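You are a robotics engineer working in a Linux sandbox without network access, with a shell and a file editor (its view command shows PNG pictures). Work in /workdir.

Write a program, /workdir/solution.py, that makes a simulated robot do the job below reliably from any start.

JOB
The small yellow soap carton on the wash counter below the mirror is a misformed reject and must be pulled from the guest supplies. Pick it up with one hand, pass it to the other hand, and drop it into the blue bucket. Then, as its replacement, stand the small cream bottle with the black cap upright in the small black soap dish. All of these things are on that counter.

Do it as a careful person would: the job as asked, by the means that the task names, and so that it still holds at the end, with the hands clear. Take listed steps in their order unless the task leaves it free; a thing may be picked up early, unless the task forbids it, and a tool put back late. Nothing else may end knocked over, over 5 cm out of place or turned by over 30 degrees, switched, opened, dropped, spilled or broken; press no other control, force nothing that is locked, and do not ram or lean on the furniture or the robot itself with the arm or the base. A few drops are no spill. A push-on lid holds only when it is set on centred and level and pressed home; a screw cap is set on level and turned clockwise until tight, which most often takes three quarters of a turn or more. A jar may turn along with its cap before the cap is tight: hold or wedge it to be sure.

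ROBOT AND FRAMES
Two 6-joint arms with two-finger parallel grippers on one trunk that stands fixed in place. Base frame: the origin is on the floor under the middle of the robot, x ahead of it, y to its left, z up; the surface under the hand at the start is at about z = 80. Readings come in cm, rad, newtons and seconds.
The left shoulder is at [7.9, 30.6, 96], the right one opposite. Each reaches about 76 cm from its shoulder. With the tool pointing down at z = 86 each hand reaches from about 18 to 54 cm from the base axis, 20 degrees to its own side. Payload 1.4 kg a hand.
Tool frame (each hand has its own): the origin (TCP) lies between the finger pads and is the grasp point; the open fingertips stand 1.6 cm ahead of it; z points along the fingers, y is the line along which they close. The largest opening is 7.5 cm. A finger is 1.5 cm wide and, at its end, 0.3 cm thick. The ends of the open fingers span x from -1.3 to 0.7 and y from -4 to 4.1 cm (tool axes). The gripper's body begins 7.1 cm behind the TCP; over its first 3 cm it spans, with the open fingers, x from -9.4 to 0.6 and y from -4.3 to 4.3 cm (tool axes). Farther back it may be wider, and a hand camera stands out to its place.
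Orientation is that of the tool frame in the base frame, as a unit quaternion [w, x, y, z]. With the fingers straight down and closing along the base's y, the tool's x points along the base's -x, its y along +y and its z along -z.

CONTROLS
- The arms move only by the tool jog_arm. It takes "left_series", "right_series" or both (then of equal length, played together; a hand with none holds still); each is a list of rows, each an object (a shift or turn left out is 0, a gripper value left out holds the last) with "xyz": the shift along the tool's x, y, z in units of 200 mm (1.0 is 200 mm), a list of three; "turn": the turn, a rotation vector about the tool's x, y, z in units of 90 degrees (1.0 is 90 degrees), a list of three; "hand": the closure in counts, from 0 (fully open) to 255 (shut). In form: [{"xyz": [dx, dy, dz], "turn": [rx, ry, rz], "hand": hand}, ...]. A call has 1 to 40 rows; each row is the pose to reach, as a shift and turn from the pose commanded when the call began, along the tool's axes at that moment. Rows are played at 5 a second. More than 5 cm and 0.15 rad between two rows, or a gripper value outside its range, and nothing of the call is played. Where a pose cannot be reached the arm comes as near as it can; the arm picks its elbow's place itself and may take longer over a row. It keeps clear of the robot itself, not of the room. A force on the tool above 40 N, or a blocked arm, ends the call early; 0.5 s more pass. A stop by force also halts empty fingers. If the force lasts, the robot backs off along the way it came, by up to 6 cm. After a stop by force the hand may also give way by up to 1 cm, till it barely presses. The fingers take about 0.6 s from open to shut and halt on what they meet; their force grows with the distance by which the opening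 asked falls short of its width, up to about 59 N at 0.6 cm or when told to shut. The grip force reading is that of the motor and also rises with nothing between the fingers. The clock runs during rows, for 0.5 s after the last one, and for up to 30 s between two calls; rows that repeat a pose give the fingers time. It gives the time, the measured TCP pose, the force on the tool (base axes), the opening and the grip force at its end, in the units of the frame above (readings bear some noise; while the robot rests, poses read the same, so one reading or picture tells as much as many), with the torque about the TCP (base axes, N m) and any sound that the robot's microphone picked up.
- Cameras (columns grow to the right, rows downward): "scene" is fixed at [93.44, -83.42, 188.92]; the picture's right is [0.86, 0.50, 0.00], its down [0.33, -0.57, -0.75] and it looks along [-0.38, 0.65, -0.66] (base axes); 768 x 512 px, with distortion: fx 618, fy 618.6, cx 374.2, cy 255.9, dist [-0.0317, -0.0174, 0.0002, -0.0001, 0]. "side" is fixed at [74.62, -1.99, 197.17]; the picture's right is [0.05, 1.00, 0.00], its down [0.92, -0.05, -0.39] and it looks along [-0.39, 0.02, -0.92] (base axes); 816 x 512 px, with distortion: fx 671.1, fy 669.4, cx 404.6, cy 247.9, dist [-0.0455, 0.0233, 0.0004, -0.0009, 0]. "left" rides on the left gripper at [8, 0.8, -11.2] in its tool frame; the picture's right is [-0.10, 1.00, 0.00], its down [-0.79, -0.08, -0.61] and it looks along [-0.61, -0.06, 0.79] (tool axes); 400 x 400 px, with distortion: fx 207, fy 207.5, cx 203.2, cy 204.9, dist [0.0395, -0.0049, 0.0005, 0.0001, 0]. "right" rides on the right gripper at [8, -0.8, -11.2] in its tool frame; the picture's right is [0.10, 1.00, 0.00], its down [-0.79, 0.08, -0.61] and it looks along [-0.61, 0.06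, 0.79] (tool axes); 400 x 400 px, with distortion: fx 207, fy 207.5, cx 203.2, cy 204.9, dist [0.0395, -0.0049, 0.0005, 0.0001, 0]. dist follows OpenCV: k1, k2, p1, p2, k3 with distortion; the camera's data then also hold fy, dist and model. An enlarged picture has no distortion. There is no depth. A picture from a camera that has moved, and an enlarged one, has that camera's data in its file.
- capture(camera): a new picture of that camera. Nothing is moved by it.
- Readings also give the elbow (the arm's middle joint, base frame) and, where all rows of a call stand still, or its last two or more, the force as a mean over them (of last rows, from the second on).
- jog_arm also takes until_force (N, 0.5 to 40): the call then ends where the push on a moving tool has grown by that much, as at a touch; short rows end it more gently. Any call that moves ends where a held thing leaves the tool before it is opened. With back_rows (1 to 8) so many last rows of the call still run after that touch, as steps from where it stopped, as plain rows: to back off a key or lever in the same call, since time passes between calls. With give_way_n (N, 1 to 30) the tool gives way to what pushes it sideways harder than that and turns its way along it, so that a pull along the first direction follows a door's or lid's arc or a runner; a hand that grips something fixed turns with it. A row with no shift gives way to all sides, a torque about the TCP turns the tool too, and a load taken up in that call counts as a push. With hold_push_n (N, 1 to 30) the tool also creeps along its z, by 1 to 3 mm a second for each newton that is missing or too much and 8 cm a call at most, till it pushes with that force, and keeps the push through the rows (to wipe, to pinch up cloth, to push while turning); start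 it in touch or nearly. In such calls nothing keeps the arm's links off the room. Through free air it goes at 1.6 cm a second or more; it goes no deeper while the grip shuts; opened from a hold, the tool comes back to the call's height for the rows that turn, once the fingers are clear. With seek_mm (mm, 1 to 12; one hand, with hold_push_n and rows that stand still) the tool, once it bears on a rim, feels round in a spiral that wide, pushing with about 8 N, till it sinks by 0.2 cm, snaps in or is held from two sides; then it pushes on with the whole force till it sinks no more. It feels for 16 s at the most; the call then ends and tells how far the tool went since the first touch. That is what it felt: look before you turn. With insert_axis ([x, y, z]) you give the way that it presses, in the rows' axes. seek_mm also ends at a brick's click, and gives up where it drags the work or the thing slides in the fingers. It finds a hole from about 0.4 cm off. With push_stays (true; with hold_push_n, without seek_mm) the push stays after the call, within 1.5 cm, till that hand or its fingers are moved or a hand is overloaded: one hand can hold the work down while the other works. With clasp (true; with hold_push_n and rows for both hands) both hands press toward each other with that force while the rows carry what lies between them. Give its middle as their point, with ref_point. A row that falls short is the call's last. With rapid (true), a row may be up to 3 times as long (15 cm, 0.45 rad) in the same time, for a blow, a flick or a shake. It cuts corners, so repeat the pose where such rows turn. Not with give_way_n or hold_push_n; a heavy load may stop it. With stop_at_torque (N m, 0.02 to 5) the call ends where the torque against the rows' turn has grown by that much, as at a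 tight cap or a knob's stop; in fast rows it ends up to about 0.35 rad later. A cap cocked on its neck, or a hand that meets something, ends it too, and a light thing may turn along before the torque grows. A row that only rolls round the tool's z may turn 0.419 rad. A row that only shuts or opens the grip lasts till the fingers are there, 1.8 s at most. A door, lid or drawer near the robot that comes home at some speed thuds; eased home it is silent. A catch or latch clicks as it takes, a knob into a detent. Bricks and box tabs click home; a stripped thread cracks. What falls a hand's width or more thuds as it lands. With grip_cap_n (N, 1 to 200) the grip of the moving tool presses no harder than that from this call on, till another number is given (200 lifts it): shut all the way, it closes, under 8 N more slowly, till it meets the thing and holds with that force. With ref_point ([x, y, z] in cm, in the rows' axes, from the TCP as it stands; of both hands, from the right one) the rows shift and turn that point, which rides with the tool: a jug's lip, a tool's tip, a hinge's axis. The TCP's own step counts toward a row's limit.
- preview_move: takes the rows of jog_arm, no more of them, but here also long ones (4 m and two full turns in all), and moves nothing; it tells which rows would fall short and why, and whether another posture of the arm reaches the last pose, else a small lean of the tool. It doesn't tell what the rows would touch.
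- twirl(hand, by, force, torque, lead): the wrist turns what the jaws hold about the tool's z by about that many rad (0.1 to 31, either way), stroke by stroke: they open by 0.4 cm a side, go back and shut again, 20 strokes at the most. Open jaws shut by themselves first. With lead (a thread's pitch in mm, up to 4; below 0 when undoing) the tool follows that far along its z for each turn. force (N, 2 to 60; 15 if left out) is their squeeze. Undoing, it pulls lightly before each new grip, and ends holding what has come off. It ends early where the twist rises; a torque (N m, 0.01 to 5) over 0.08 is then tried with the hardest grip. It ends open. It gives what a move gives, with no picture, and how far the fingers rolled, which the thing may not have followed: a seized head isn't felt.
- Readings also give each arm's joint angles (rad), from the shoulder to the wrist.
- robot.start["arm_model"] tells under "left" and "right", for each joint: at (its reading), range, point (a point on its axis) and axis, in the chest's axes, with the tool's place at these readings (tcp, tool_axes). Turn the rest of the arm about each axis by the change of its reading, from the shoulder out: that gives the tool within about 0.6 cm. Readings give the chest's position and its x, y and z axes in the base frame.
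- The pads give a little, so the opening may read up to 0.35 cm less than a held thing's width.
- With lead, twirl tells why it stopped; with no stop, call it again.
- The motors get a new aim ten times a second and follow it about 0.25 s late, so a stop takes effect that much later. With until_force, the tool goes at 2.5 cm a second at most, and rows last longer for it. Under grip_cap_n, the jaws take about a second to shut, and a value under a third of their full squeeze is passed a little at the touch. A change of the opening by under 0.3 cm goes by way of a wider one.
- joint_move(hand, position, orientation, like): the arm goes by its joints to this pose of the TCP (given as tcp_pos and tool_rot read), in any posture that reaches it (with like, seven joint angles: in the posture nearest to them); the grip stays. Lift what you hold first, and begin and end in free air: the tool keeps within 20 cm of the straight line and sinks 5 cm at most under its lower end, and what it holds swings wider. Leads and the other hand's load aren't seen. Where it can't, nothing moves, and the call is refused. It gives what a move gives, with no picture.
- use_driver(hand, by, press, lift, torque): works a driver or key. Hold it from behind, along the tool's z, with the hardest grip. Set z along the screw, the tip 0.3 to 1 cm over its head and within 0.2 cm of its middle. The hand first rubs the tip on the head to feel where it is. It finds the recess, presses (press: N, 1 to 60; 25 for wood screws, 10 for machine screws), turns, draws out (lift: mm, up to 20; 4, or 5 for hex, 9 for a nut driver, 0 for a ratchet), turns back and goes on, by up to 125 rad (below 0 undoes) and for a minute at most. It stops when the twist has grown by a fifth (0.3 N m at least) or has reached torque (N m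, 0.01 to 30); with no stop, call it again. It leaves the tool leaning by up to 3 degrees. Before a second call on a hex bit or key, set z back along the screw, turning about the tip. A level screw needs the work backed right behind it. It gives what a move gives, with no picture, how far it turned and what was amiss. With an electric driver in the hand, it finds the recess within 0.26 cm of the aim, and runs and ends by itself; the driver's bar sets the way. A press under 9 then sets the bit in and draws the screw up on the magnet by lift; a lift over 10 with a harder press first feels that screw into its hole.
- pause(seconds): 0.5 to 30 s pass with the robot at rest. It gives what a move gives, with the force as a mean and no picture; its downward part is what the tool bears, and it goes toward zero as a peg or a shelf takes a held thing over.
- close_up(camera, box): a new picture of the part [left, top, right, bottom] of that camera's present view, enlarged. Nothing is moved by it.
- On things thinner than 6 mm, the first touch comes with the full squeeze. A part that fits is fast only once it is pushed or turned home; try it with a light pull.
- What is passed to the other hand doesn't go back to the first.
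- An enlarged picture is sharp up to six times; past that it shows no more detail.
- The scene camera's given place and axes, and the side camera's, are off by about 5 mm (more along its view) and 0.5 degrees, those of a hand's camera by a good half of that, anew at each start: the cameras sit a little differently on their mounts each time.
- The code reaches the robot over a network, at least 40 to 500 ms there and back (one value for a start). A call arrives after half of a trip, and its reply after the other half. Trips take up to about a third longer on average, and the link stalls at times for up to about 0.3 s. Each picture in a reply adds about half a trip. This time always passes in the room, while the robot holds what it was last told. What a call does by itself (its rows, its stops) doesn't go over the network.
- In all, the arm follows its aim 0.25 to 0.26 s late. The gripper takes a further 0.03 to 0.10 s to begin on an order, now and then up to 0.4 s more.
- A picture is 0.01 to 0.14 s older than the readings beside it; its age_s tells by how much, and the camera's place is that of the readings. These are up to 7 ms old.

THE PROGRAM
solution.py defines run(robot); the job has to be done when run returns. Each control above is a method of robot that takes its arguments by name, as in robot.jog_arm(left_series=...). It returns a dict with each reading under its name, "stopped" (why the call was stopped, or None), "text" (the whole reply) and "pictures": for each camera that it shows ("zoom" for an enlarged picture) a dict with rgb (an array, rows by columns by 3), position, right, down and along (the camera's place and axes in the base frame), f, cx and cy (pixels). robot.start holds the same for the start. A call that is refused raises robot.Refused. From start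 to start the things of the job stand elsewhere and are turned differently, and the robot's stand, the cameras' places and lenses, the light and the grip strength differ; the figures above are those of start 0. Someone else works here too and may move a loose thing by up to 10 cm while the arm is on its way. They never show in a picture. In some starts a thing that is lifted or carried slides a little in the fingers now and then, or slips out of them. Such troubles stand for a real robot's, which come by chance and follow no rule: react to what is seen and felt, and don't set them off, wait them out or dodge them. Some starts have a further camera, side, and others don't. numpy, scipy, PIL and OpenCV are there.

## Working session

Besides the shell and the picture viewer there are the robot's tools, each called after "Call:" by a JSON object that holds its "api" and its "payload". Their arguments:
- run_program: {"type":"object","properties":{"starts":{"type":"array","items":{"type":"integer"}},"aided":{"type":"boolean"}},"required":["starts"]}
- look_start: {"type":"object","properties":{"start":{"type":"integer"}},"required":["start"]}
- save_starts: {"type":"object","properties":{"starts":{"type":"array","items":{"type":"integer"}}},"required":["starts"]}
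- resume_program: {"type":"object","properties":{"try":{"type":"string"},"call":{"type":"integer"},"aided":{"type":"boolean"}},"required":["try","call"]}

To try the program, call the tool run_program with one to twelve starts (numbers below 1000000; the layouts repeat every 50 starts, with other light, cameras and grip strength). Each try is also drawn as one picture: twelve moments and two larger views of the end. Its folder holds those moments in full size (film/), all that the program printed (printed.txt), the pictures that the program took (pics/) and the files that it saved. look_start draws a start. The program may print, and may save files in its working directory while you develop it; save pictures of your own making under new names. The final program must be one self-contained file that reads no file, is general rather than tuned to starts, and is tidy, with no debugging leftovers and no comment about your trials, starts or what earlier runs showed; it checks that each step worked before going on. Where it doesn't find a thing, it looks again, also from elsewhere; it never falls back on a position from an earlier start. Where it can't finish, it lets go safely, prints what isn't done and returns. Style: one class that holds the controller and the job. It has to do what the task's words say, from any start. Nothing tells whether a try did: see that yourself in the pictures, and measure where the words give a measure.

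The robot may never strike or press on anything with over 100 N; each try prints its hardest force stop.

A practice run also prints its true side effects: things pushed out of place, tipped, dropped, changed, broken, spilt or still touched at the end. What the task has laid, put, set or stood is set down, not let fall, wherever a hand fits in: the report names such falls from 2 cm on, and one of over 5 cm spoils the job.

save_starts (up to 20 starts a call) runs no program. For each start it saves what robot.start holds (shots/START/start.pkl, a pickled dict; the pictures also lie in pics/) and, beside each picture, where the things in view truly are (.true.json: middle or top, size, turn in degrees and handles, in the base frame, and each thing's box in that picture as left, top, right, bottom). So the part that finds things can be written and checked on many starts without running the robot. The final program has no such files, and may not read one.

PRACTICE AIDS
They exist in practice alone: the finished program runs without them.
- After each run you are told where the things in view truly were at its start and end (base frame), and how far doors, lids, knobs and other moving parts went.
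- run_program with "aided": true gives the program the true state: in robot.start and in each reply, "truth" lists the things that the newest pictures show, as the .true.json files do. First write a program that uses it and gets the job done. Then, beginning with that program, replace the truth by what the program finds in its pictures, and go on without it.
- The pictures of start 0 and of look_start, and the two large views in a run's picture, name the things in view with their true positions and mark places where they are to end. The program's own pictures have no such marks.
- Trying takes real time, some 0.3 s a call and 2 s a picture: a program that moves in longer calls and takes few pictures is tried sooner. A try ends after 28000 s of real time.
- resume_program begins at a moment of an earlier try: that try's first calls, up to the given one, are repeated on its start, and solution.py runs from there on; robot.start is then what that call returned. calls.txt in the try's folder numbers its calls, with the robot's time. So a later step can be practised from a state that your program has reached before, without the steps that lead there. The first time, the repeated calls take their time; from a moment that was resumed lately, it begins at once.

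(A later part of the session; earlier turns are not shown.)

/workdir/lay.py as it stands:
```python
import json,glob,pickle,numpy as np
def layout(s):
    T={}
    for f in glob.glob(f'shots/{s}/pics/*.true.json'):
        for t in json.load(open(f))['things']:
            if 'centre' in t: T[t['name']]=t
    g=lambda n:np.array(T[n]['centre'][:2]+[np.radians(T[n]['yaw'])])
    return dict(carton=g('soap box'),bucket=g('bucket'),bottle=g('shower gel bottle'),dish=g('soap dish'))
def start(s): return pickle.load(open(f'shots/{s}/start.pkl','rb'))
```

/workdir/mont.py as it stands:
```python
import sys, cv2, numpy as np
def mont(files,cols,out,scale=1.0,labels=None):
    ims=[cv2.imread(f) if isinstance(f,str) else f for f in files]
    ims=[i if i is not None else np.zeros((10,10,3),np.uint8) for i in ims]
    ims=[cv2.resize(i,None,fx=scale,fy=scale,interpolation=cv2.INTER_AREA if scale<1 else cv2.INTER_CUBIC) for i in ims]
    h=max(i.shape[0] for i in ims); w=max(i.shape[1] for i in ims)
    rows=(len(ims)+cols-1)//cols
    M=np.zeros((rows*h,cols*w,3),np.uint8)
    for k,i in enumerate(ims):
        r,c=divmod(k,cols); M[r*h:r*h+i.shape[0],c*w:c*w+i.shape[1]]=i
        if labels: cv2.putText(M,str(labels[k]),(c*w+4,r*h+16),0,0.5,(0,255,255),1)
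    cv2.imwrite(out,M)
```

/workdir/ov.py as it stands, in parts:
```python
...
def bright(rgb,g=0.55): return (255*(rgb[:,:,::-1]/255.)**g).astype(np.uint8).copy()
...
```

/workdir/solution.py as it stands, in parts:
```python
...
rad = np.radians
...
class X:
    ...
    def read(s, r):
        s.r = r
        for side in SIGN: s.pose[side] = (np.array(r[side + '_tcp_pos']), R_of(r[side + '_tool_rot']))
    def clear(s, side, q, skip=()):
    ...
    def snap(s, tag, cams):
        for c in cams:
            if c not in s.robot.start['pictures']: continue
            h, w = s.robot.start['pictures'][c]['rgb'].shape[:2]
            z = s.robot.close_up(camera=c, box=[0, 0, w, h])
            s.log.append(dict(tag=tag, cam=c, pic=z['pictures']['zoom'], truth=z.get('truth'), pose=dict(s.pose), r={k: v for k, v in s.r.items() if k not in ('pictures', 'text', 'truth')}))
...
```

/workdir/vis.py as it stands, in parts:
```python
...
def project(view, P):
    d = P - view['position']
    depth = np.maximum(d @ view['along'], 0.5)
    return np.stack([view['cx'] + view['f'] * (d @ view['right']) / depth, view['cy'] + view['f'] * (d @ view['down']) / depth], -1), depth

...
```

Call:
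{"api": "run_program", "payload": {"starts": [4,8,9,10,14,17], "aided": true}}

```text
start 4: the program ran to its end; ended at 37 s after 25 calls; force stops 0; side effects: none; picture: runs/005_start4/film.png
truly, at the start (base frame, cm): soap box middle [43.8, -12.1, 80.8], turned -143.0 degrees; bucket middle [58.0, 16.3, 93.2], turned 178.0 degrees; shower gel bottle middle [60.9, -10.3, 84.5], turned 27.0 degrees; soap dish top [56.8, -33.6, 80.5], turned -75.0 degrees; soap dish middle [56.8, -33.6, 80.8], turned -75.0 degrees; towel ring middle [36.0, -45.0, 67.0], turned to 0.0 degrees (shut 0.0, open 100.0); bottle cap middle [60.9, -10.3, 88.6], turned 27.0 degrees; bucket handle middle [58.4, 29.6, 103.8], turned to 93.0 degrees (shut 93.0, open -93.0)
truly, at the end (base frame, cm): soap box middle [43.8, -12.1, 80.8], turned -143.0 degrees; bucket middle [58.0, 16.3, 93.2], turned 178.0 degrees; shower gel bottle middle [60.9, -10.3, 84.5], turned 27.0 degrees; soap dish top [56.8, -33.6, 80.5], turned -75.0 degrees; soap dish middle [56.8, -33.6, 80.8], turned -75.0 degrees; bottle cap middle [60.9, -10.3, 88.6], turned 27.0 degrees; cleaning cloth middle [83.6, -39.5, 81.8], its own corners [[82.1, -31.4, 80.7], [83.5, -43.7, 81.4], [83.6, -38.8, 83.1], [83.0, -34.6, 80.9]], 35% lying open; round tray middle [84.2, -39.5, 81.5], turned -90.0 degrees; bucket handle middle [58.4, 29.6, 103.8], turned to 93.0 degrees (shut 93.0, open -93.0); towel ring middle [36.0, -45.0, 67.0], turned to 0.0 degrees (shut 0.0, open 100.0)
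truly, parts that move: towel ring turns from 0 (shut) to 100 (open) degrees: 0 at the start, 0 to 0 on the way, 0 at the end; bucket handle turns from 93 (shut) to -93 (open) degrees: 93 at the start, 93 to 93 on the way, 93 at the end
carton [-53.  30.] 2.9764012244017013
bottle [-10.  45.] 3.9853981633974485

start 8: the program ran to its end; ended at 30 s after 25 calls; force stops 0; side effects: none; picture: runs/005_start8/film.png
truly, at the start (base frame, cm): soap box middle [52.2, -7.7, 80.8], turned -153.0 degrees; bucket middle [60.6, 20.2, 93.2], turned 99.0 degrees; shower gel bottle middle [64.8, -4.3, 84.5], turned 106.0 degrees; soap dish top [46.3, -23.0, 80.5], turned 132.0 degrees; soap dish middle [46.3, -23.0, 80.8], turned 132.0 degrees; towel ring middle [36.0, -45.0, 67.0], turned to 0.0 degrees (shut 0.0, open 100.0); bottle cap middle [64.8, -4.3, 88.6], turned 106.0 degrees
truly, at the end (base frame, cm): soap box middle [52.2, -7.7, 80.8], turned -153.0 degrees; bucket middle [60.6, 20.2, 93.2], turned 99.0 degrees; shower gel bottle middle [64.8, -4.3, 84.5], turned 106.0 degrees; soap dish top [46.3, -23.0, 80.5], turned 132.0 degrees; soap dish middle [46.3, -23.0, 80.8], turned 132.0 degrees; bottle cap middle [64.8, -4.3, 88.6], turned 106.0 degrees; towel ring middle [36.0, -45.0, 67.0], turned to 0.0 degrees (shut 0.0, open 100.0); cleaning cloth middle [83.6, -39.5, 81.8], its own corners [[82.1, -31.4, 80.7], [83.5, -43.7, 81.4], [83.6, -38.8, 83.1], [83.0, -34.6, 80.9]], 35% lying open; round tray middle [84.2, -39.5, 81.5], turned -90.0 degrees
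truly, parts that move: towel ring turns from 0 (shut) to 100 (open) degrees: 0 at the start, 0 to 0 on the way, 0 at the end; bucket handle turns from 93 (shut) to -93 (open) degrees: 93 at the start, 93 to 93 on the way, 93 at the end; basin stopper slides from 0 (shut) to 13 (open) mm: 13 at the start, 13 to 13 on the way, 13 at the end
carton [27. 30.] 2.9764012244017013
bottle [ 0. 45.] 3.9853981633974485

start 9: the program ran to its end; ended at 31 s after 25 calls; force stops 0; side effects: none; picture: runs/005_start9/film.png
truly, at the start (base frame, cm): soap box middle [50.1, -19.2, 80.8], turned 92.0 degrees; bucket middle [64.0, 20.1, 93.2], turned 177.0 degrees; shower gel bottle middle [71.7, -5.7, 84.5], turned -108.0 degrees; soap dish top [57.4, -31.8, 80.5], turned -121.0 degrees; soap dish middle [57.4, -31.8, 80.8], turned -121.0 degrees; towel ring middle [41.0, -45.0, 67.0], turned to 0.0 degrees (shut 0.0, open 100.0); bucket handle middle [64.7, 33.4, 103.8], turned to 93.0 degrees (shut 93.0, open -93.0); bottle cap middle [71.7, -5.7, 88.6], turned -108.0 degrees
truly, at the end (base frame, cm): soap box middle [50.1, -19.2, 80.8], turned 92.0 degrees; bucket middle [64.0, 20.1, 93.2], turned 177.0 degrees; shower gel bottle middle [71.7, -5.7, 84.5], turned -108.0 degrees; soap dish top [57.4, -31.8, 80.5], turned -121.0 degrees; soap dish middle [57.4, -31.8, 80.8], turned -121.0 degrees; bottle cap middle [71.7, -5.7, 88.6], turned -108.0 degrees; towel ring middle [41.0, -45.0, 67.0], turned to 0.0 degrees (shut 0.0, open 100.0); cleaning cloth middle [88.6, -39.5, 81.8], its own corners [[87.1, -31.4, 80.7], [88.5, -43.7, 81.4], [88.6, -38.8, 83.1], [88.0, -34.6, 80.9]], 35% lying open; round tray middle [89.2, -39.5,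 81.5], turned -90.0 degrees; bucket handle middle [64.7, 33.4, 103.8], turned to 93.0 degrees (shut 93.0, open -93.0)
truly, parts that move: towel ring turns from 0 (shut) to 100 (open) degrees: 0 at the start, 0 to 0 on the way, 0 at the end; bucket handle turns from 93 (shut) to -93 (open) degrees: 93 at the start, 93 to 93 on the way, 93 at the end; basin stopper slides from 0 (shut) to 13 (open) mm: 13 at the start, 13 to 13 on the way, 13 at the end
carton [92. 30.] 2.9764012244017013
bottle [ 0. 60.] 3.7528024488034024

start 10: the program ran to its end; ended at 29 s after 25 calls; force stops 0; side effects: none; picture: runs/005_start10/film.png
truly, at the start (base frame, cm): soap box middle [49.7, -23.2, 80.8], turned -88.0 degrees; bucket middle [60.0, 12.9, 93.2], turned -1.0 degrees; shower gel bottle middle [68.9, -7.6, 84.5], turned 77.0 degrees; soap dish top [64.0, -35.3, 80.5], turned 178.0 degrees; soap dish middle [64.0, -35.3, 80.8], turned 178.0 degrees; towel ring middle [41.0, -50.0, 67.0], turned to 0.0 degrees (shut 0.0, open 100.0); bottle cap middle [68.9, -7.6, 88.6], turned 77.0 degrees; bucket handle middle [59.8, -0.4, 103.8], turned to 93.0 degrees (shut 93.0, open -93.0); squeegee middle [80.3, 46.8, 81.2], turned 90.0 degrees; top drawer middle [68.2, 40.2, 58.0], slid to 0.0 (shut 0.0, open 38.0)
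truly, at the end (base frame, cm): soap box middle [49.7, -23.2, 80.8], turned -88.0 degrees; bucket middle [60.0, 12.9, 93.2], turned -1.0 degrees; shower gel bottle middle [68.9, -7.6, 84.5], turned 77.0 degrees; soap dish top [64.0, -35.3, 80.5], turned 178.0 degrees; soap dish middle [64.0, -35.3, 80.8], turned 178.0 degrees; cleaning cloth middle [88.6, -44.5, 81.8], its own corners [[87.1, -36.4, 80.7], [88.5, -48.7, 81.4], [88.6, -43.8, 83.1], [88.0, -39.6, 80.9]], 35% lying open; bottle cap middle [68.9, -7.6, 88.6], turned 77.0 degrees; round tray middle [89.2, -44.5, 81.5], turned -90.0 degrees; towel ring middle [41.0, -50.0, 67.0], turned to 0.0 degrees (shut 0.0, open 100.0); bucket handle middle [59.8, -0.4, 103.8], turned to 93.0 degrees (shut 93.0, open -93.0); squeegee middle [80.3, 46.8, 81.2], turned 90.0 degrees; top drawer middle [68.2, 40.2, 58.0], slid to 0.0 (shut 0.0, open 38.0)
truly, parts that move: towel ring turns from 0 (shut) to 100 (open) degrees: 0 at the start, 0 to 0 on the way, 0 at the end; bucket handle turns from 93 (shut) to -93 (open) degrees: 93 at the start, 93 to 93 on the way, 93 at the end; top drawer slides from 0 (shut) to 380 (open) mm: 0 at the start, 0 to 0 on the way, 0 at the end; basin stopper slides from 0 (shut) to 13 (open) mm: 13 at the start, 13 to 13 on the way, 13 at the end
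carton [ 2. 30.] 2.9764012244017013
bottle [55. 60.] 3.7528024488034024

start 14: the program ran to its end; ended at 25 s after 25 calls; force stops 0; side effects: none; picture: runs/005_start14/film.png
truly, at the start (base frame, cm): soap box middle [44.9, -14.8, 80.8], turned -96.0 degrees; bucket middle [55.6, 16.5, 93.2], turned 86.0 degrees; shower gel bottle middle [58.8, -13.2, 84.5], turned -15.0 degrees; soap dish top [54.2, -29.1, 80.5], turned 87.0 degrees; soap dish middle [54.2, -29.1, 80.8], turned 87.0 degrees; bottle cap middle [58.8, -13.2, 88.6], turned -15.0 degrees; towel ring middle [36.0, -45.0, 67.0], turned to 0.0 degrees (shut 0.0, open 100.0); bucket handle middle [68.8, 15.6, 103.8], turned to 93.0 degrees (shut 93.0, open -93.0)
truly, at the end (base frame, cm): soap box middle [44.9, -14.8, 80.8], turned -96.0 degrees; bucket middle [55.6, 16.5, 93.2], turned 86.0 degrees; shower gel bottle middle [58.8, -13.2, 84.5], turned -15.0 degrees; soap dish top [54.2, -29.1, 80.5], turned 87.0 degrees; soap dish middle [54.2, -29.1, 80.8], turned 87.0 degrees; bottle cap middle [58.8, -13.2, 88.6], turned -15.0 degrees; cleaning cloth middle [83.6, -39.5, 81.8], its own corners [[82.1, -31.4, 80.7], [83.5, -43.7, 81.4], [83.6, -38.8, 83.1], [83.0, -34.6, 80.9]], 35% lying open; round tray middle [84.2, -39.5, 81.5], turned -90.0 degrees; towel ring middle [36.0, -45.0, 67.0], turned to 0.0 degrees (shut 0.0, open 100.0); bucket handle middle [68.8, 15.6, 103.8], turned to 93.0 degrees (shut 93.0, open -93.0)
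truly, parts that move: towel ring turns from 0 (shut) to 100 (open) degrees: 0 at the start, 0 to 0 on the way, 0 at the end; bucket handle turns from 93 (shut) to -93 (open) degrees: 93 at the start, 93 to 93 on the way, 93 at the end
carton [-6. 30.] 2.9764012244017013
bottle [-20.  45.] 3.9853981633974485

start 17: the program ran to its end; ended at 29 s after 25 calls; force stops 0; side effects: none; picture: runs/005_start17/film.png
truly, at the start (base frame, cm): soap box middle [58.3, 3.5, 80.8], turned 60.0 degrees; bucket middle [57.3, 24.5, 93.2], turned 170.0 degrees; shower gel bottle middle [62.6, -10.0, 84.5], turned 52.0 degrees; soap dish top [50.9, -21.4, 80.5], turned -84.0 degrees; soap dish middle [50.9, -21.4, 80.8], turned -84.0 degrees; towel ring middle [36.0, -40.0, 67.0], turned to 0.0 degrees (shut 0.0, open 100.0); bucket handle middle [59.6, 37.6, 103.8], turned to 93.0 degrees (shut 93.0, open -93.0); bottle cap middle [62.6, -10.0, 88.6], turned 52.0 degrees; squeegee middle [75.3, 56.8, 81.2], turned 90.0 degrees; top drawer middle [63.2, 50.2, 58.0], slid to 0.0 (shut 0.0, open 38.0); cleaning cloth middle [83.6, -34.5, 81.8], its own corners [[82.1, -26.4, 80.7], [83.5, -38.7, 81.4], [83.6, -33.8, 83.1], [83.0, -29.6, 80.9]], 35% lying open
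truly, at the end (base frame, cm): soap box middle [58.3, 3.5, 80.8], turned 60.0 degrees; bucket middle [57.3, 24.5, 93.2], turned 170.0 degrees; shower gel bottle middle [62.6, -10.0, 84.5], turned 52.0 degrees; soap dish top [50.9, -21.4, 80.5], turned -84.0 degrees; soap dish middle [50.9, -21.4, 80.8], turned -84.0 degrees; bottle cap middle [62.6, -10.0, 88.6], turned 52.0 degrees; bucket handle middle [59.6, 37.6, 103.8], turned to 93.0 degrees (shut 93.0, open -93.0); towel ring middle [36.0, -40.0, 67.0], turned to 0.0 degrees (shut 0.0, open 100.0); cleaning cloth middle [83.6, -34.5, 81.8], its own corners [[82.1, -26.4, 80.7], [83.5, -38.7, 81.4], [83.6, -33.8, 83.1], [83.0, -29.6, 80.9]], 35% lying open; round tray middle [84.2, -34.5, 81.5], turned -90.0 degrees; squeegee middle [75.3, 56.8, 81.2], turned 90.0 degrees; top drawer middle [63.2, 50.2, 58.0], slid to 0.0 (shut 0.0, open 38.0)
truly, parts that move: towel ring turns from 0 (shut) to 100 (open) degrees: 0 at the start, 0 to 0 on the way, 0 at the end; bucket handle turns from 93 (shut) to -93 (open) degrees: 93 at the start, 93 to 93 on the way, 93 at the end; top drawer slides from 0 (shut) to 380 (open) mm: 0 at the start, 0 to 0 on the way, 0 at the end
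carton [60. 45.] 2.7146018366025517
bottle [-20.  45.] 3.9853981633974485
```

```bash
cd /workdir
python3 -c "
from ov import *
ims=[];lab=[]
for s in (4,8,9,10,14,17):
    log=pickle.load(open(f'runs/005_start{s}/log.pkl','rb'))
    for l in log:
        if l['tag'] in ('zoom',):
            ims.append(bright(l['pic']['rgb'],0.8));lab.append(f'{s} '+l['tag'])
        if l['tag'] in ('bottle9',):
            ims.append(bright(l['pic']['rgb'],0.8));lab.append(f'{s} '+l['tag'])
mont(ims,4,'v/m1.png',1.0,lab)
"
```

```text
(no output)
```

View /workdir/v/m1.png

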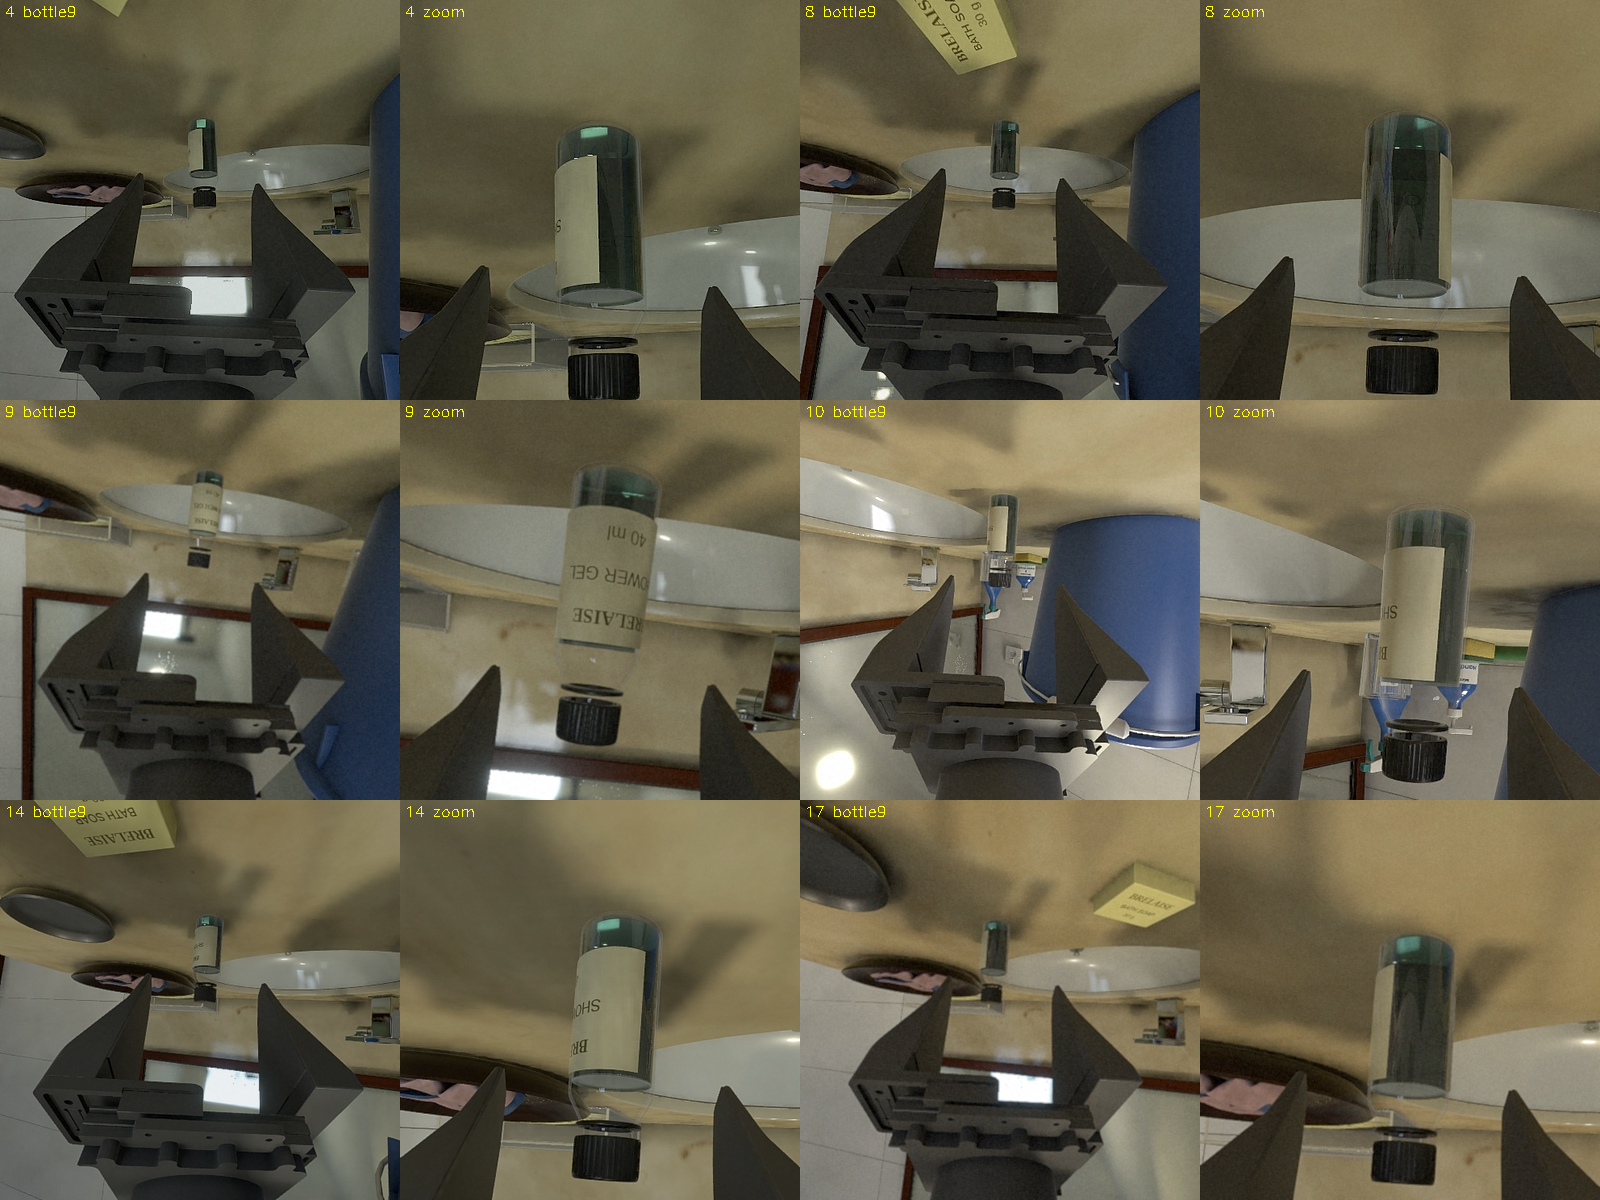

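```bash
cd /workdir
cat > core.py <<'E'
"""Hand the reject soap carton over into the bucket, then stand the bottle in the soap dish.

Lengths are in cm and angles in rad. A pose is a pair (position, rotation matrix) in the base frame.
"""
import cv2
import numpy as np
from scipy.spatial.transform import Rotation

COUNTER = 80.0
WORK_AREA = np.array([[34.0, -50.0], [78.0, 38.0]])
UP = np.array([0.0, 0.0, 1.0])
SIGN = {"left": 1.0, "right": -1.0}
OTHER = {"left": "right", "right": "left"}

# The arm: yaw, shoulder, elbow, wrist pitch, wrist yaw, roll.
LIMITS = np.array([[-2.5, 2.5], [-1.53, 2.05], [0.4, 3.05], [-1.53, 1.53], [-1.53, 1.53], [-2.05, 2.05]])
UPPER_ARM, FOREARM, FOREARM_BEND, WRIST_LINK = 26.4, 25.23, 0.2403, 7.4
WRIST_TO_TCP = np.array([4.4, 0.0, 16.62])
OPEN = 7.5

# The things, each about its own middle.
CARTON = np.array([6.0, 4.2, 1.7])
DRUMS = {"bottle": (1.55, 1.55, 4.65), "dish": (5.4, 5.4, 0.8), "bucket": (10.3, 15.0, 13.3)}
DISH_FLOOR = 0.5

# Planes of a prepared picture.
LIGHT, WARM, GREEN, YELLOW, BLUE, DARK, COOL, GROUND, DEPTH = range(9)


def turn(axis, angle):
    """Rotation matrices about a named axis."""
    angle = np.asarray(angle, float)
    i = "xyz".index(axis)
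    j, k = (i + 1) % 3, (i + 2) % 3
    R = np.zeros(angle.shape + (3, 3))
    R[..., i, i] = 1.0
    R[..., j, j] = R[..., k, k] = np.cos(angle)
    R[..., k, j] = np.sin(angle)
    R[..., j, k] = -R[..., k, j]
    return R


def exp(vector):
    return Rotation.from_rotvec(vector).as_matrix()


def log(R):
    return Rotation.from_matrix(R).as_rotvec()


def back(R):
    return np.swapaxes(R, -1, -2)


def rotate(R, v):
    return (R @ np.asarray(v, float)[..., None])[..., 0]


def compose(a, b):
    return a[0] + rotate(a[1], b[0]), a[1] @ b[1]


def invert(a):
    return -rotate(back(a[1]), a[0]), back(a[1])


def grid(*axes):
    return [g.ravel() for g in np.meshgrid(*axes, indexing="ij")]


def ramp(x, low, high):
    return np.clip((x - low) / (high - low), 0.0, 1.0)


def tool_frame(heading, pitch, roll=0.0):
    """The tool leaning by pitch from straight down toward a heading."""
    return turn("z", heading) @ turn("y", np.pi - np.asarray(pitch)) @ turn("z", roll)


def shoulder(side):
    return np.array([6.0, 30.0 * SIGN[side], 96.0])


def forward(side, q):
    """The tool pose at joint angles q, and the shoulder, elbow and wrist on the way to it."""
    yaw = turn("z", q[..., 0])
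    link = yaw @ turn("y", q[..., 1:4].sum(-1))
    root = shoulder(side) + 2.0 * yaw[..., 0]
    elbow = root + UPPER_ARM * (yaw @ turn("y", q[..., 1]))[..., 2]
    wrist = elbow + FOREARM * (yaw @ turn("y", q[..., 1] + q[..., 2] - FOREARM_BEND))[..., 2]
    R = link @ turn("x", q[..., 4]) @ turn("z", q[..., 5])
    return (wrist + WRIST_LINK * link[..., 2] + R @ WRIST_TO_TCP, R), (root, elbow, wrist, link)


def inverse(side, pose):
    """Joint angles for tool poses; they lie outside the limits where a pose is out of reach."""
    w = pose[0] - pose[1] @ WRIST_TO_TCP - shoulder(side)
    yaw = np.arctan2(w[..., 1], w[..., 0])
    M = turn("z", -yaw) @ pose[1]
    pitch = np.arctan2(M[..., 0, 2], M[..., 2, 2]) % (2 * np.pi)
    r = np.hypot(w[..., 0], w[..., 1]) - 2.0 - WRIST_LINK * np.sin(pitch)
    z = w[..., 2] - WRIST_LINK * np.cos(pitch)
    bend = np.arccos(np.clip((r * r + z * z - UPPER_ARM ** 2 - FOREARM ** 2) / (2 * UPPER_ARM * FOREARM), -1, 1))
    lift = np.arctan2(r, z) - np.arctan2(FOREARM * np.sin(bend), UPPER_ARM + FOREARM * np.cos(bend))
    elbow = bend + FOREARM_BEND
    wrist = -np.arcsin(np.clip(M[..., 1, 2], -1, 1)), np.arctan2(M[..., 1, 0], M[..., 1, 1])
    return np.stack([yaw, lift, elbow, pitch - lift - elbow, *wrist], -1)


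def slack(q):
    """How far the joints are from their nearest limit."""
    return np.minimum(q - LIMITS[:, 0], LIMITS[:, 1] - q).min(-1)


def hand_balls(gap):
    """Balls (x, y, z, radius) that fill the gripper and its camera, in the tool frame."""
    balls = []
    for z, r, rear, count in ((1.3, 0.3, -0.8, 3), (0.7, 0.36, -1.3, 3), (0.0, 0.45, -1.9, 3), (-0.8, 0.58, -2.6, 3),
                              (-1.9, 0.75, -3.5, 3), (-3.4, 1.05, -4.9, 3), (-5.6, 1.55, -9.7, 5)):
        balls += [(x, s * (gap / 2 + r - 0.1), z, r) for x in np.linspace(0.6 - r, rear + r, count) for s in (-1, 1)]
    balls += [(x, y, -8.0, 1.8) for x in (-1.0, -4.4, -7.8) for y in (-2.8, 0.0, 2.8)]
    balls += [(-4.4, 0.0, z, 3.3) for z in (-10.5, -13.5, -16.6)] + [(-8.2, 0.0, -10.0, 1.9)]
    balls += [(x, 0.0, -12.0, 1.1) for x in (0.0, 2.0, 4.0, 6.0)] + [(8.6, 0.0, -12.0, 2.0)]
    return np.array(balls)


def arm_balls(side, q, hand):
    """Middles and radii of balls that fill an arm whose hand is made of the given balls."""
    (p, R), (root, elbow, wrist, link) = forward(side, q)
    head = np.array([[-5.6, 0.0, 7.4], [-2.5, 0.0, 3.0], [0.0, 0.0, 0.0]])
    parts = [p[..., None, :] + hand[:, :3] @ back(R), wrist[..., None, :] + head @ back(link)]
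    for a, b, steps in ((wrist, elbow, (0.2, 0.4, 0.6, 0.8, 1.0)), (elbow, root, (0.25, 0.5))):
        parts.append(a[..., None, :] + np.array(steps)[:, None] * (b - a)[..., None, :])
    return np.concatenate(parts, -2), np.r_[hand[:, 3], 4.0, 3.8, 4.2, [4.6] * 5, 4.2, 4.2]


def thing_balls(name, pose):
    """Balls that fill the carton or the bottle."""
    if name == "carton":
        local = np.array([[x, y, 0.0, 1.0] for x in (-2.2, -0.7, 0.7, 2.2) for y in (-1.3, 0.0, 1.3)])
    else:
        local = np.array([[0.0, 0.0, z, 1.7] for z in np.linspace(-3.3, 3.3, 7)])
    return np.c_[pose[0] + local[:, :3] @ pose[1].T, local[:, 3]]


def outside(excess):
    return np.linalg.norm(np.maximum(excess, 0.0), axis=-1) + np.minimum(excess.max(-1), 0.0)


def distance(points, name, pose):
    """Signed distance of points from a thing."""
    local = (points - pose[0]) @ pose[1]
    if name == "carton":
        return outside(np.abs(local) - CARTON / 2)
    foot, top, half = DRUMS[name]
    radius = foot + (top - foot) * ramp(local[..., 2], -half, half)
    return outside(np.stack([np.hypot(local[..., 0], local[..., 1]) - radius, np.abs(local[..., 2]) - half], -1))


def drum(foot, top, z0, z1, n=20):
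    a = np.arange(n) * 2 * np.pi / n
    return np.concatenate([np.c_[r * np.cos(a), r * np.sin(a), np.full(n, z)] for r, z in ((foot, z0), (top, z1))])


def finger_tip(sign):
    y = OPEN / 2
    return np.array([[x, sign * (y + t), z] for z, front, rear, thick in ((1.6, 0.5, -0.55, 0.3), (-1.5, 0.55, -3.2, 1.2))
                     for x in (front, rear) for t in (0.0, thick)])


# Convex parts of each thing: corners, the plane that is higher inside than outside (None: any edge), and weight.
PARTS = {
    "carton": [(np.array(grid(*[(-0.5, 0.5)] * 3)).T * CARTON, YELLOW, 1.0)],
    "dish": [(drum(4.3, 5.35, -0.8, 0.7, 32), DARK, 1.0)],
    "bucket": [(drum(9.3, 13.4, -13.3, 13.1, 32), BLUE, 1.0)],
    "bottle": [(drum(1.2, 1.2, 3.15, 4.65), DARK, 0.45), (drum(1.5, 1.5, -4.55, 1.35), None, 0.35),
               (drum(1.4, 1.4, -4.5, -3.4), COOL, 0.2)],
    "fingers": [(finger_tip(1), None, 0.5), (finger_tip(-1), None, 0.5)],
}
BAND = {"carton": 0.55, "bottle": 0.45, "dish": 0.6, "bucket": 1.5, "fingers": 0.25}
FOOTPRINT = {"carton": 5.0, "bottle": 3.5, "dish": 7.0, "bucket": 13.0}


def project(view, points):
    """Column, row and depth of points in a picture."""
    d = (points - view["position"]) @ view["axes"]
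    depth = np.maximum(d[..., 2:], 0.5)
    return np.concatenate([view["centre"] + view["f"] * d[..., :2] / depth, depth], -1)


def sample(view, at):
    return cv2.remap(view["planes"], at[..., :2].astype(np.float32), None, cv2.INTER_LINEAR)


def outline(corners, count, directions):
    """Evenly spaced points on the hull of projected corners, and the outward normals there."""
    a = np.arange(directions) * 2 * np.pi / directions
    farthest = (corners[..., :2] @ np.array([np.cos(a), np.sin(a)])).argmax(1)
    hull = np.take_along_axis(corners, farthest[..., None], 1)
    edge = np.roll(hull, -1, 1) - hull
    length = np.linalg.norm(edge[..., :2], axis=-1) + 1e-6
    end = length.cumsum(1)
    at = end[:, -1:] * (np.arange(count) + 0.5) / count
    i = np.arange(len(corners))[:, None], (end[:, None, :] < at[..., None]).sum(-1)
    along = edge[i] / length[i][..., None]
    return hull[i] + along * (at - end[i] + length[i])[..., None], along[..., [1, 0, 2]] * [1, -1, 0]


def match(view, name, poses, band, fine=True):
    """How well a picture shows a thing's outline at each of the poses, from 0 to 1."""
    total = 0.0
    for corners, plane, weight in PARTS[name]:
        at, normal = outline(project(view, poses[0][:, None] + corners @ back(poses[1])), *((48, 64) if fine else (20, 16)))
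        step = normal * np.maximum(band * view["f"] / at[..., 2:], 1.2)
        inner, outer = sample(view, at - step), sample(view, at + step)
        seen = np.minimum(inner[..., DEPTH], outer[..., DEPTH]) > at[..., 2] * (name != "fingers")
        if plane is None:
            rise = np.linalg.norm((inner - outer)[..., :3] * (3.0, 7.0, 12.0), axis=-1) ** 2
            rise = rise / (1.0 + rise)
        else:
            rise = inner[..., plane] - outer[..., plane]
        total = total + weight * (rise * seen).sum(1) / (0.7 * seen.sum(1) + 0.3 * seen.shape[1])
    return total


def grounded(view, name, places):
    """How surely there is counter around each of the places, from 0 to 1."""
    ring = drum(FOOTPRINT[name], FOOTPRINT[name] + 1.5, COUNTER, COUNTER, 10)
    at = project(view, places[:, None] * [1, 1, 0] + ring)
    around = sample(view, at)
    seen = around[..., DEPTH] > at[..., 2]
    return ramp((around[..., GROUND] * seen).sum(1) / (seen.sum(1) + 1.0), 0.15, 0.5)


def colour_planes(view, rgb):
    """Colour cues of a picture, relative to the counter's own colour in it."""
    r, g, b = np.moveaxis(np.log(cv2.GaussianBlur(rgb.astype(np.float32), (0, 0), 0.9) + 10.0), -1, 0)
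    colour = np.dstack([(r + g + b) / 3, r - b, g - 0.7 * r - 0.3 * b])
    v, u = grid(np.arange(0, rgb.shape[0], 6), np.arange(0, rgb.shape[1], 6))
    rays = np.c_[(np.c_[u, v] - view["centre"]) / view["f"], np.ones(len(u))] @ view["axes"].T
    hits = view["position"] + rays * ((COUNTER - view["position"][2]) / np.minimum(rays[:, 2:], -1e-6))
    on_counter = ((hits[:, :2] > WORK_AREA[0]) & (hits[:, :2] < WORK_AREA[1])).all(1)
    samples = colour[v, u][on_counter | (on_counter.sum() < 300)]
    samples = samples[samples[:, LIGHT] > np.percentile(samples[:, LIGHT], 25)]
    colour -= np.median(samples[samples[:, WARM] >= np.percentile(samples[:, WARM], 50)], 0)
    light, warm, green = np.moveaxis(colour, -1, 0)
    blue = ramp(-warm, 0.5, 0.75)
    not_red = ramp(green, -0.1, -0.05)
    yellow = ramp(green, 0.02, 0.07) * ramp(warm, -0.35, -0.2) * ramp(light, -1.1, -0.8)
    dark = ramp(-light - 2.0 * warm, 0.4, 1.2) * (1.0 - blue) * not_red
    cool = ramp(2.0 * green - warm, 0.08, 0.35) * (1.0 - blue) * ramp(-light, -0.2, 0.1)
    ground = ramp(warm, -0.28, -0.14) * ramp(light, -1.0, -0.7) * not_red
    return [colour, yellow, blue, dark, cool, ground]


class Job:
    """The controller of both arms, and the job that they do."""

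    def __init__(self, robot):
        self.robot = robot
        self.rng = np.random.default_rng(0)
        self.cameras = {name: picture for name, picture in robot.start["pictures"].items()}
        self.pose, self.gap = {}, {}
        self.read(robot.start)
        self.aim = dict(self.pose)
        self.mount = {side: np.zeros(3) for side in SIGN}   # where each hand camera truly sits, from its given place
        self.lean = {side: np.eye(3) for side in SIGN}      # how each hand is truly turned, from its reading
        self.things = {}                                    # poses of the things on the counter
        self.held = {}                                      # by hand: a thing's name and its pose in the tool frame

    # ---- seeing ----

    def read(self, reply):
        self.reply = reply
        for side in SIGN:
            w, x, y, z = reply[side + "_tool_rot"]
            self.pose[side] = np.array(reply[side + "_tcp_pos"]), Rotation.from_quat([x, y, z, w]).as_matrix()
            self.gap[side] = reply[side + "_gripper_width"]

    def tool(self, side):
        """The best guess of a hand's true pose."""
        return self.pose[side][0], self.lean[side] @ self.pose[side][1]

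    def lens(self, camera, picture):
        """A picture's camera, with what is known of a hand camera's errors taken out."""
        view = {"position": np.array(picture["position"]), "f": picture["f"],
                "axes": np.array([picture["right"], picture["down"], picture["along"]]).T,
                "centre": np.array([picture["cx"], picture["cy"]])}
        if camera in SIGN:
            p, R = self.pose[camera]
            view["position"] = p + self.lean[camera] @ (view["position"] + R @ self.mount[camera] - p)
            view["axes"] = self.lean[camera] @ view["axes"]
        return view

    def picture(self, camera, box=None):
        height, width = self.cameras[camera]["rgb"].shape[:2]
        if box is None and camera not in SIGN:
            corners = np.array(grid(WORK_AREA[:, 0], WORK_AREA[:, 1], (COUNTER, COUNTER + 15.0))).T
            at = project(self.lens(camera, self.cameras[camera]), corners)
            box = np.r_[at.min(0)[:2], at.max(0)[:2]]
        box = np.clip([0, 0, width, height] if box is None else box, 0, [width, height] * 2)
        return self.robot.close_up(camera=camera, box=[int(b) for b in box])["pictures"]["zoom"]

    def view(self, camera, picture, sought):
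        """A picture prepared for matching, with the depth of whatever may hide the thing sought."""
        view = self.lens(camera, picture)
        planes = colour_planes(view, picture["rgb"])
        balls = [np.zeros((0, 4))]
        for side in SIGN:
            hand = hand_balls(self.gap[side])
            if side in self.held and self.held[side][0] != sought:
                hand = np.r_[hand, thing_balls(*self.held[side])]
            if side == camera:
                p, R = self.tool(side)
                balls.append(np.c_[p + hand[:, :3] @ R.T, hand[:, 3] + 0.1])
            elif camera not in SIGN:
                middles, radii = arm_balls(side, inverse(side, self.pose[side]), hand)
                balls.append(np.c_[middles, radii + 1.0])
        if camera in SIGN and sought != "bottle" and "bottle" in self.things:
            balls.append(thing_balls("bottle", self.things["bottle"]))
        balls = np.concatenate(balls)
        at = project(view, balls[:, :3])
        depth = np.full(picture["rgb"].shape[:2], 1000.0, np.float32)
        for i in np.argsort(-at[:, 2]):
            if at[i, 2] > balls[i, 3] + 0.5:
                cv2.circle(depth, at[i, :2].round().astype(int).tolist(), round(view["f"] * balls[i, 3] / at[i, 2]), at[i, 2], -1)
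        if sought != "bucket" and "bucket" in self.things:
            blue = cv2.dilate(cv2.erode(planes[2], np.ones((5, 5))), np.ones((7, 7))) > 0.5
            depth[blue] = np.minimum(depth[blue], project(view, self.things["bucket"][0])[2])
        view["planes"] = np.dstack(planes + [depth]).astype(np.float32)
        return view

    def fit(self, view, name, pose, spread, prior, pivot=None, axes=np.eye(3), rounds=12):
        """Refine a pose by shifts along and turns about the axes; returns the pose, the change and its match.

        Turns about the first two axes swing the thing round the pivot, as a leaning hand camera would show it.
        """
        pivot = pose[0] if pivot is None else pivot

        def poses(x):
            swing = exp(x[:, 3:] * [1, 1, 0] @ axes.T)
            spin = exp(x[:, 3:] * [0, 0, 1] @ axes.T)
            return pivot + rotate(swing, pose[0] + x[:, :3] @ axes.T - pivot), swing @ spin @ pose[1]

        mean, cov = np.zeros(6), np.diag(np.square(spread))
        for i in range(rounds):
            x = self.rng.multivariate_normal(mean, cov, 25 * rounds)
            band = BAND[name] * max(0.82 ** i, 0.25 if rounds > 8 else 0.5)
            merit = 60.0 * match(view, name, poses(x), band) - 0.5 * np.square(x / np.array(prior)).sum(1)
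            best = x[np.argsort(-merit)[:3 * rounds]]
            cov = 0.2 * cov + 0.9 * (best - mean).T @ (best - mean) / len(best)
            mean = best.mean(0)
        p, R = poses(mean[None])
        return (p[0], R[0]), mean, match(view, name, (p, R), 0.7 * BAND[name])[0]

    def scan(self, view, name, area, rests, heights=(0.0,), count=3):
        """The poses on the counter at which a thing's outline matches best."""
        step = 1.3 * BAND[name]
        x, y, z, k = grid(*(np.arange(low, high, step) for low, high in area.T), heights, np.arange(len(rests)))
        P = np.c_[x, y, z + np.array([rest[0] for rest in rests])[k]]
        R = np.array([rest[1] for rest in rests])[k]
        near = sample(view, project(view, P + rotate(R, PARTS[name][0][0].mean(0)))[:, None].reshape(len(rests), -1, 3))
        keep = cv2.blur(near[..., PARTS[name][0][1]], (1, 1)).ravel() > (0.15 if name in ("carton", "bottle") else -1.0)
        P, R = P[keep], R[keep]
        chunks = [slice(i, i + 5000) for i in range(0, len(P), 5000)]
        score = np.concatenate([np.zeros(0)] + [match(view, name, (P[c], R[c]), BAND[name], False) * grounded(view, name, P[c]) for c in chunks])
        found = []
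        while len(found) < count and len(score) and score.max() > 0.12:
            i = score.argmax()
            found.append((P[i], R[i]))
            score[np.linalg.norm(P[:, :2] - P[i, :2], axis=1) < 7 * BAND[name]] = 0.0
        return found

    def rests(self, name, usual=True):
        """Heights and orientations in which a thing may rest."""
        if name == "carton":
            sides = [(2, np.eye(3))] if usual else [(1, turn("x", np.pi / 2)), (0, turn("y", np.pi / 2))]
            return [(COUNTER + CARTON[k] / 2, turn("z", a) @ R) for k, R in sides for a in np.arange(8) * np.pi / 8]
        if usual:
            return [(COUNTER + DRUMS[name][2], np.eye(3))]
        return [(COUNTER + DRUMS[name][0], turn("z", a) @ turn("y", np.pi / 2)) for a in np.arange(20) * np.pi / 10]
E
cat > off.py <<'E'
import importlib, core, pickle, time, sys
from core import *
from lay import layout, start
from mont import mont
np.set_printoptions(precision=2,suppress=True,linewidth=200)
def bright(rgb,g=0.7): return (255*(rgb[:,:,::-1]/255.)**g).astype(np.uint8).copy()
class Fake:
    def __init__(s,st): s.start=st
def undist(p):
    K=np.array([[p['f'],0,p['cx']],[0,p['fy'],p['cy']],[0,0,1]]);K2=K.copy();K2[1,1]=p['f']
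    q=dict(p);q['rgb']=cv2.undistort(p['rgb'],K,p['dist'],None,K2);return q
def draw(rgb,v,n,pose,size=None,scale=2.0,im=None):
    if im is None: im=cv2.resize(bright(rgb),None,fx=scale,fy=scale,interpolation=cv2.INTER_CUBIC)
    for part in PARTS[n]:
        at,_=outline(project(v,pose[0][None,None]+part[0]@pose[1].T),28,64)
        for u in (at[0,:,:2]+0.5)*scale-0.5: cv2.circle(im,(int(round(u[0])),int(round(u[1]))),1,(0,0,255),-1)
    if size is None: return im
    h=int(size*scale/2); c=np.clip(((project(v,pose[0])[:2]+0.5)*scale).astype(int),0,im.shape[1::-1])
    im=cv2.copyMakeBorder(im,h,h,h,h,0)
    return im[c[1]:c[1]+2*h,c[0]:c[0]+2*h]
NAMES={'carton':'soap box','bottle':'shower gel bottle','dish':'soap dish','bucket':'bucket'}
def true_pose(truth,n):
    for t in truth or []:
        if t['name']==NAMES[n] and 'centre' in t: return np.array(t['centre'])+[0,0,0.15*(n=='bottle')+0.05*(n=='carton')],turn('z',np.radians(t['yaw']))
E
cat > t_fixed.py <<'E'
from off import *
for s in range(20):
    st=start(s);L=layout(s);j=Job(Fake(st));line=f'{s:2d}';t=time.time()
    for cam in ['scene','side']:
        pic=undist(st['pictures'][cam])
        for n in ['bucket','carton','bottle','dish']:
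            v=j.view(cam,pic,n);b=BAND[n]
            c=[j.fit(v,n,p,[b,b,0,0,0,.2],[9]*6,rounds=5) for p in j.scan(v,n,WORK_AREA,j.rests(n))]
            c=sorted([(x[2]*grounded(v,n,x[0][0][None])[0],x[0]) for x in c],key=lambda x:-x[0])
            tr=[x for x in c if np.hypot(*(x[1][0][:2]-L[n][:2]))<3.5]; o=[x for x in c if np.hypot(*(x[1][0][:2]-L[n][:2]))>=3.5]
            a,b=tr[0][0] if tr else 0,o[0][0] if o else 0
            line+=f' |{n[:3]} {a:.2f}/{b:.2f}'+('!' if a<=b else ' ')
            if n=='bucket': j.things[n]=c[0][1]
    print(line,f'{time.time()-t:.1f}')
E
python3 t_fixed.py
```

```text
 0 |buc 0.63/0.19  |car 0.70/0.11  |bot 0.48/0.31  |dis 0.68/0.32  |buc 0.21/0.00  |car 0.95/0.00  |bot 0.52/0.30  |dis 0.72/0.18  2.1
 1 |buc 0.53/0.15  |car 0.78/0.00  |bot 0.55/0.32  |dis 0.58/0.29  |buc 0.48/0.07  |car 0.90/0.00  |bot 0.50/0.26  |dis 0.00/0.32! 2.1
 2 |buc 0.77/0.19  |car 0.70/0.25  |bot 0.40/0.38  |dis 0.71/0.44  |buc 0.00/0.00! |car 0.95/0.00  |bot 0.65/0.33  |dis 0.88/0.28  1.9
 3 |buc 0.86/0.19  |car 0.88/0.12  |bot 0.44/0.34  |dis 0.71/0.32  |buc 0.00/0.00! |car 0.89/0.00  |bot 0.75/0.33  |dis 0.75/0.21  2.0
 4 |buc 0.84/0.00  |car 0.74/0.00  |bot 0.50/0.32  |dis 0.76/0.32  |buc 0.00/0.00! |car 0.93/0.00  |bot 0.55/0.29  |dis 0.87/0.25  1.7
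 5 |buc 0.91/0.15  |car 0.88/0.00  |bot 0.46/0.30  |dis 0.77/0.39  |buc 0.79/0.00  |car 0.94/0.00  |bot 0.51/0.30  |dis 0.94/0.44  1.8Traceback (most recent call last):
  File "/workdir/t_fixed.py", line 13, in <module>
    if n=='bucket': j.things[n]=c[0][1]
                                ~^^^
IndexError: list index out of range
```

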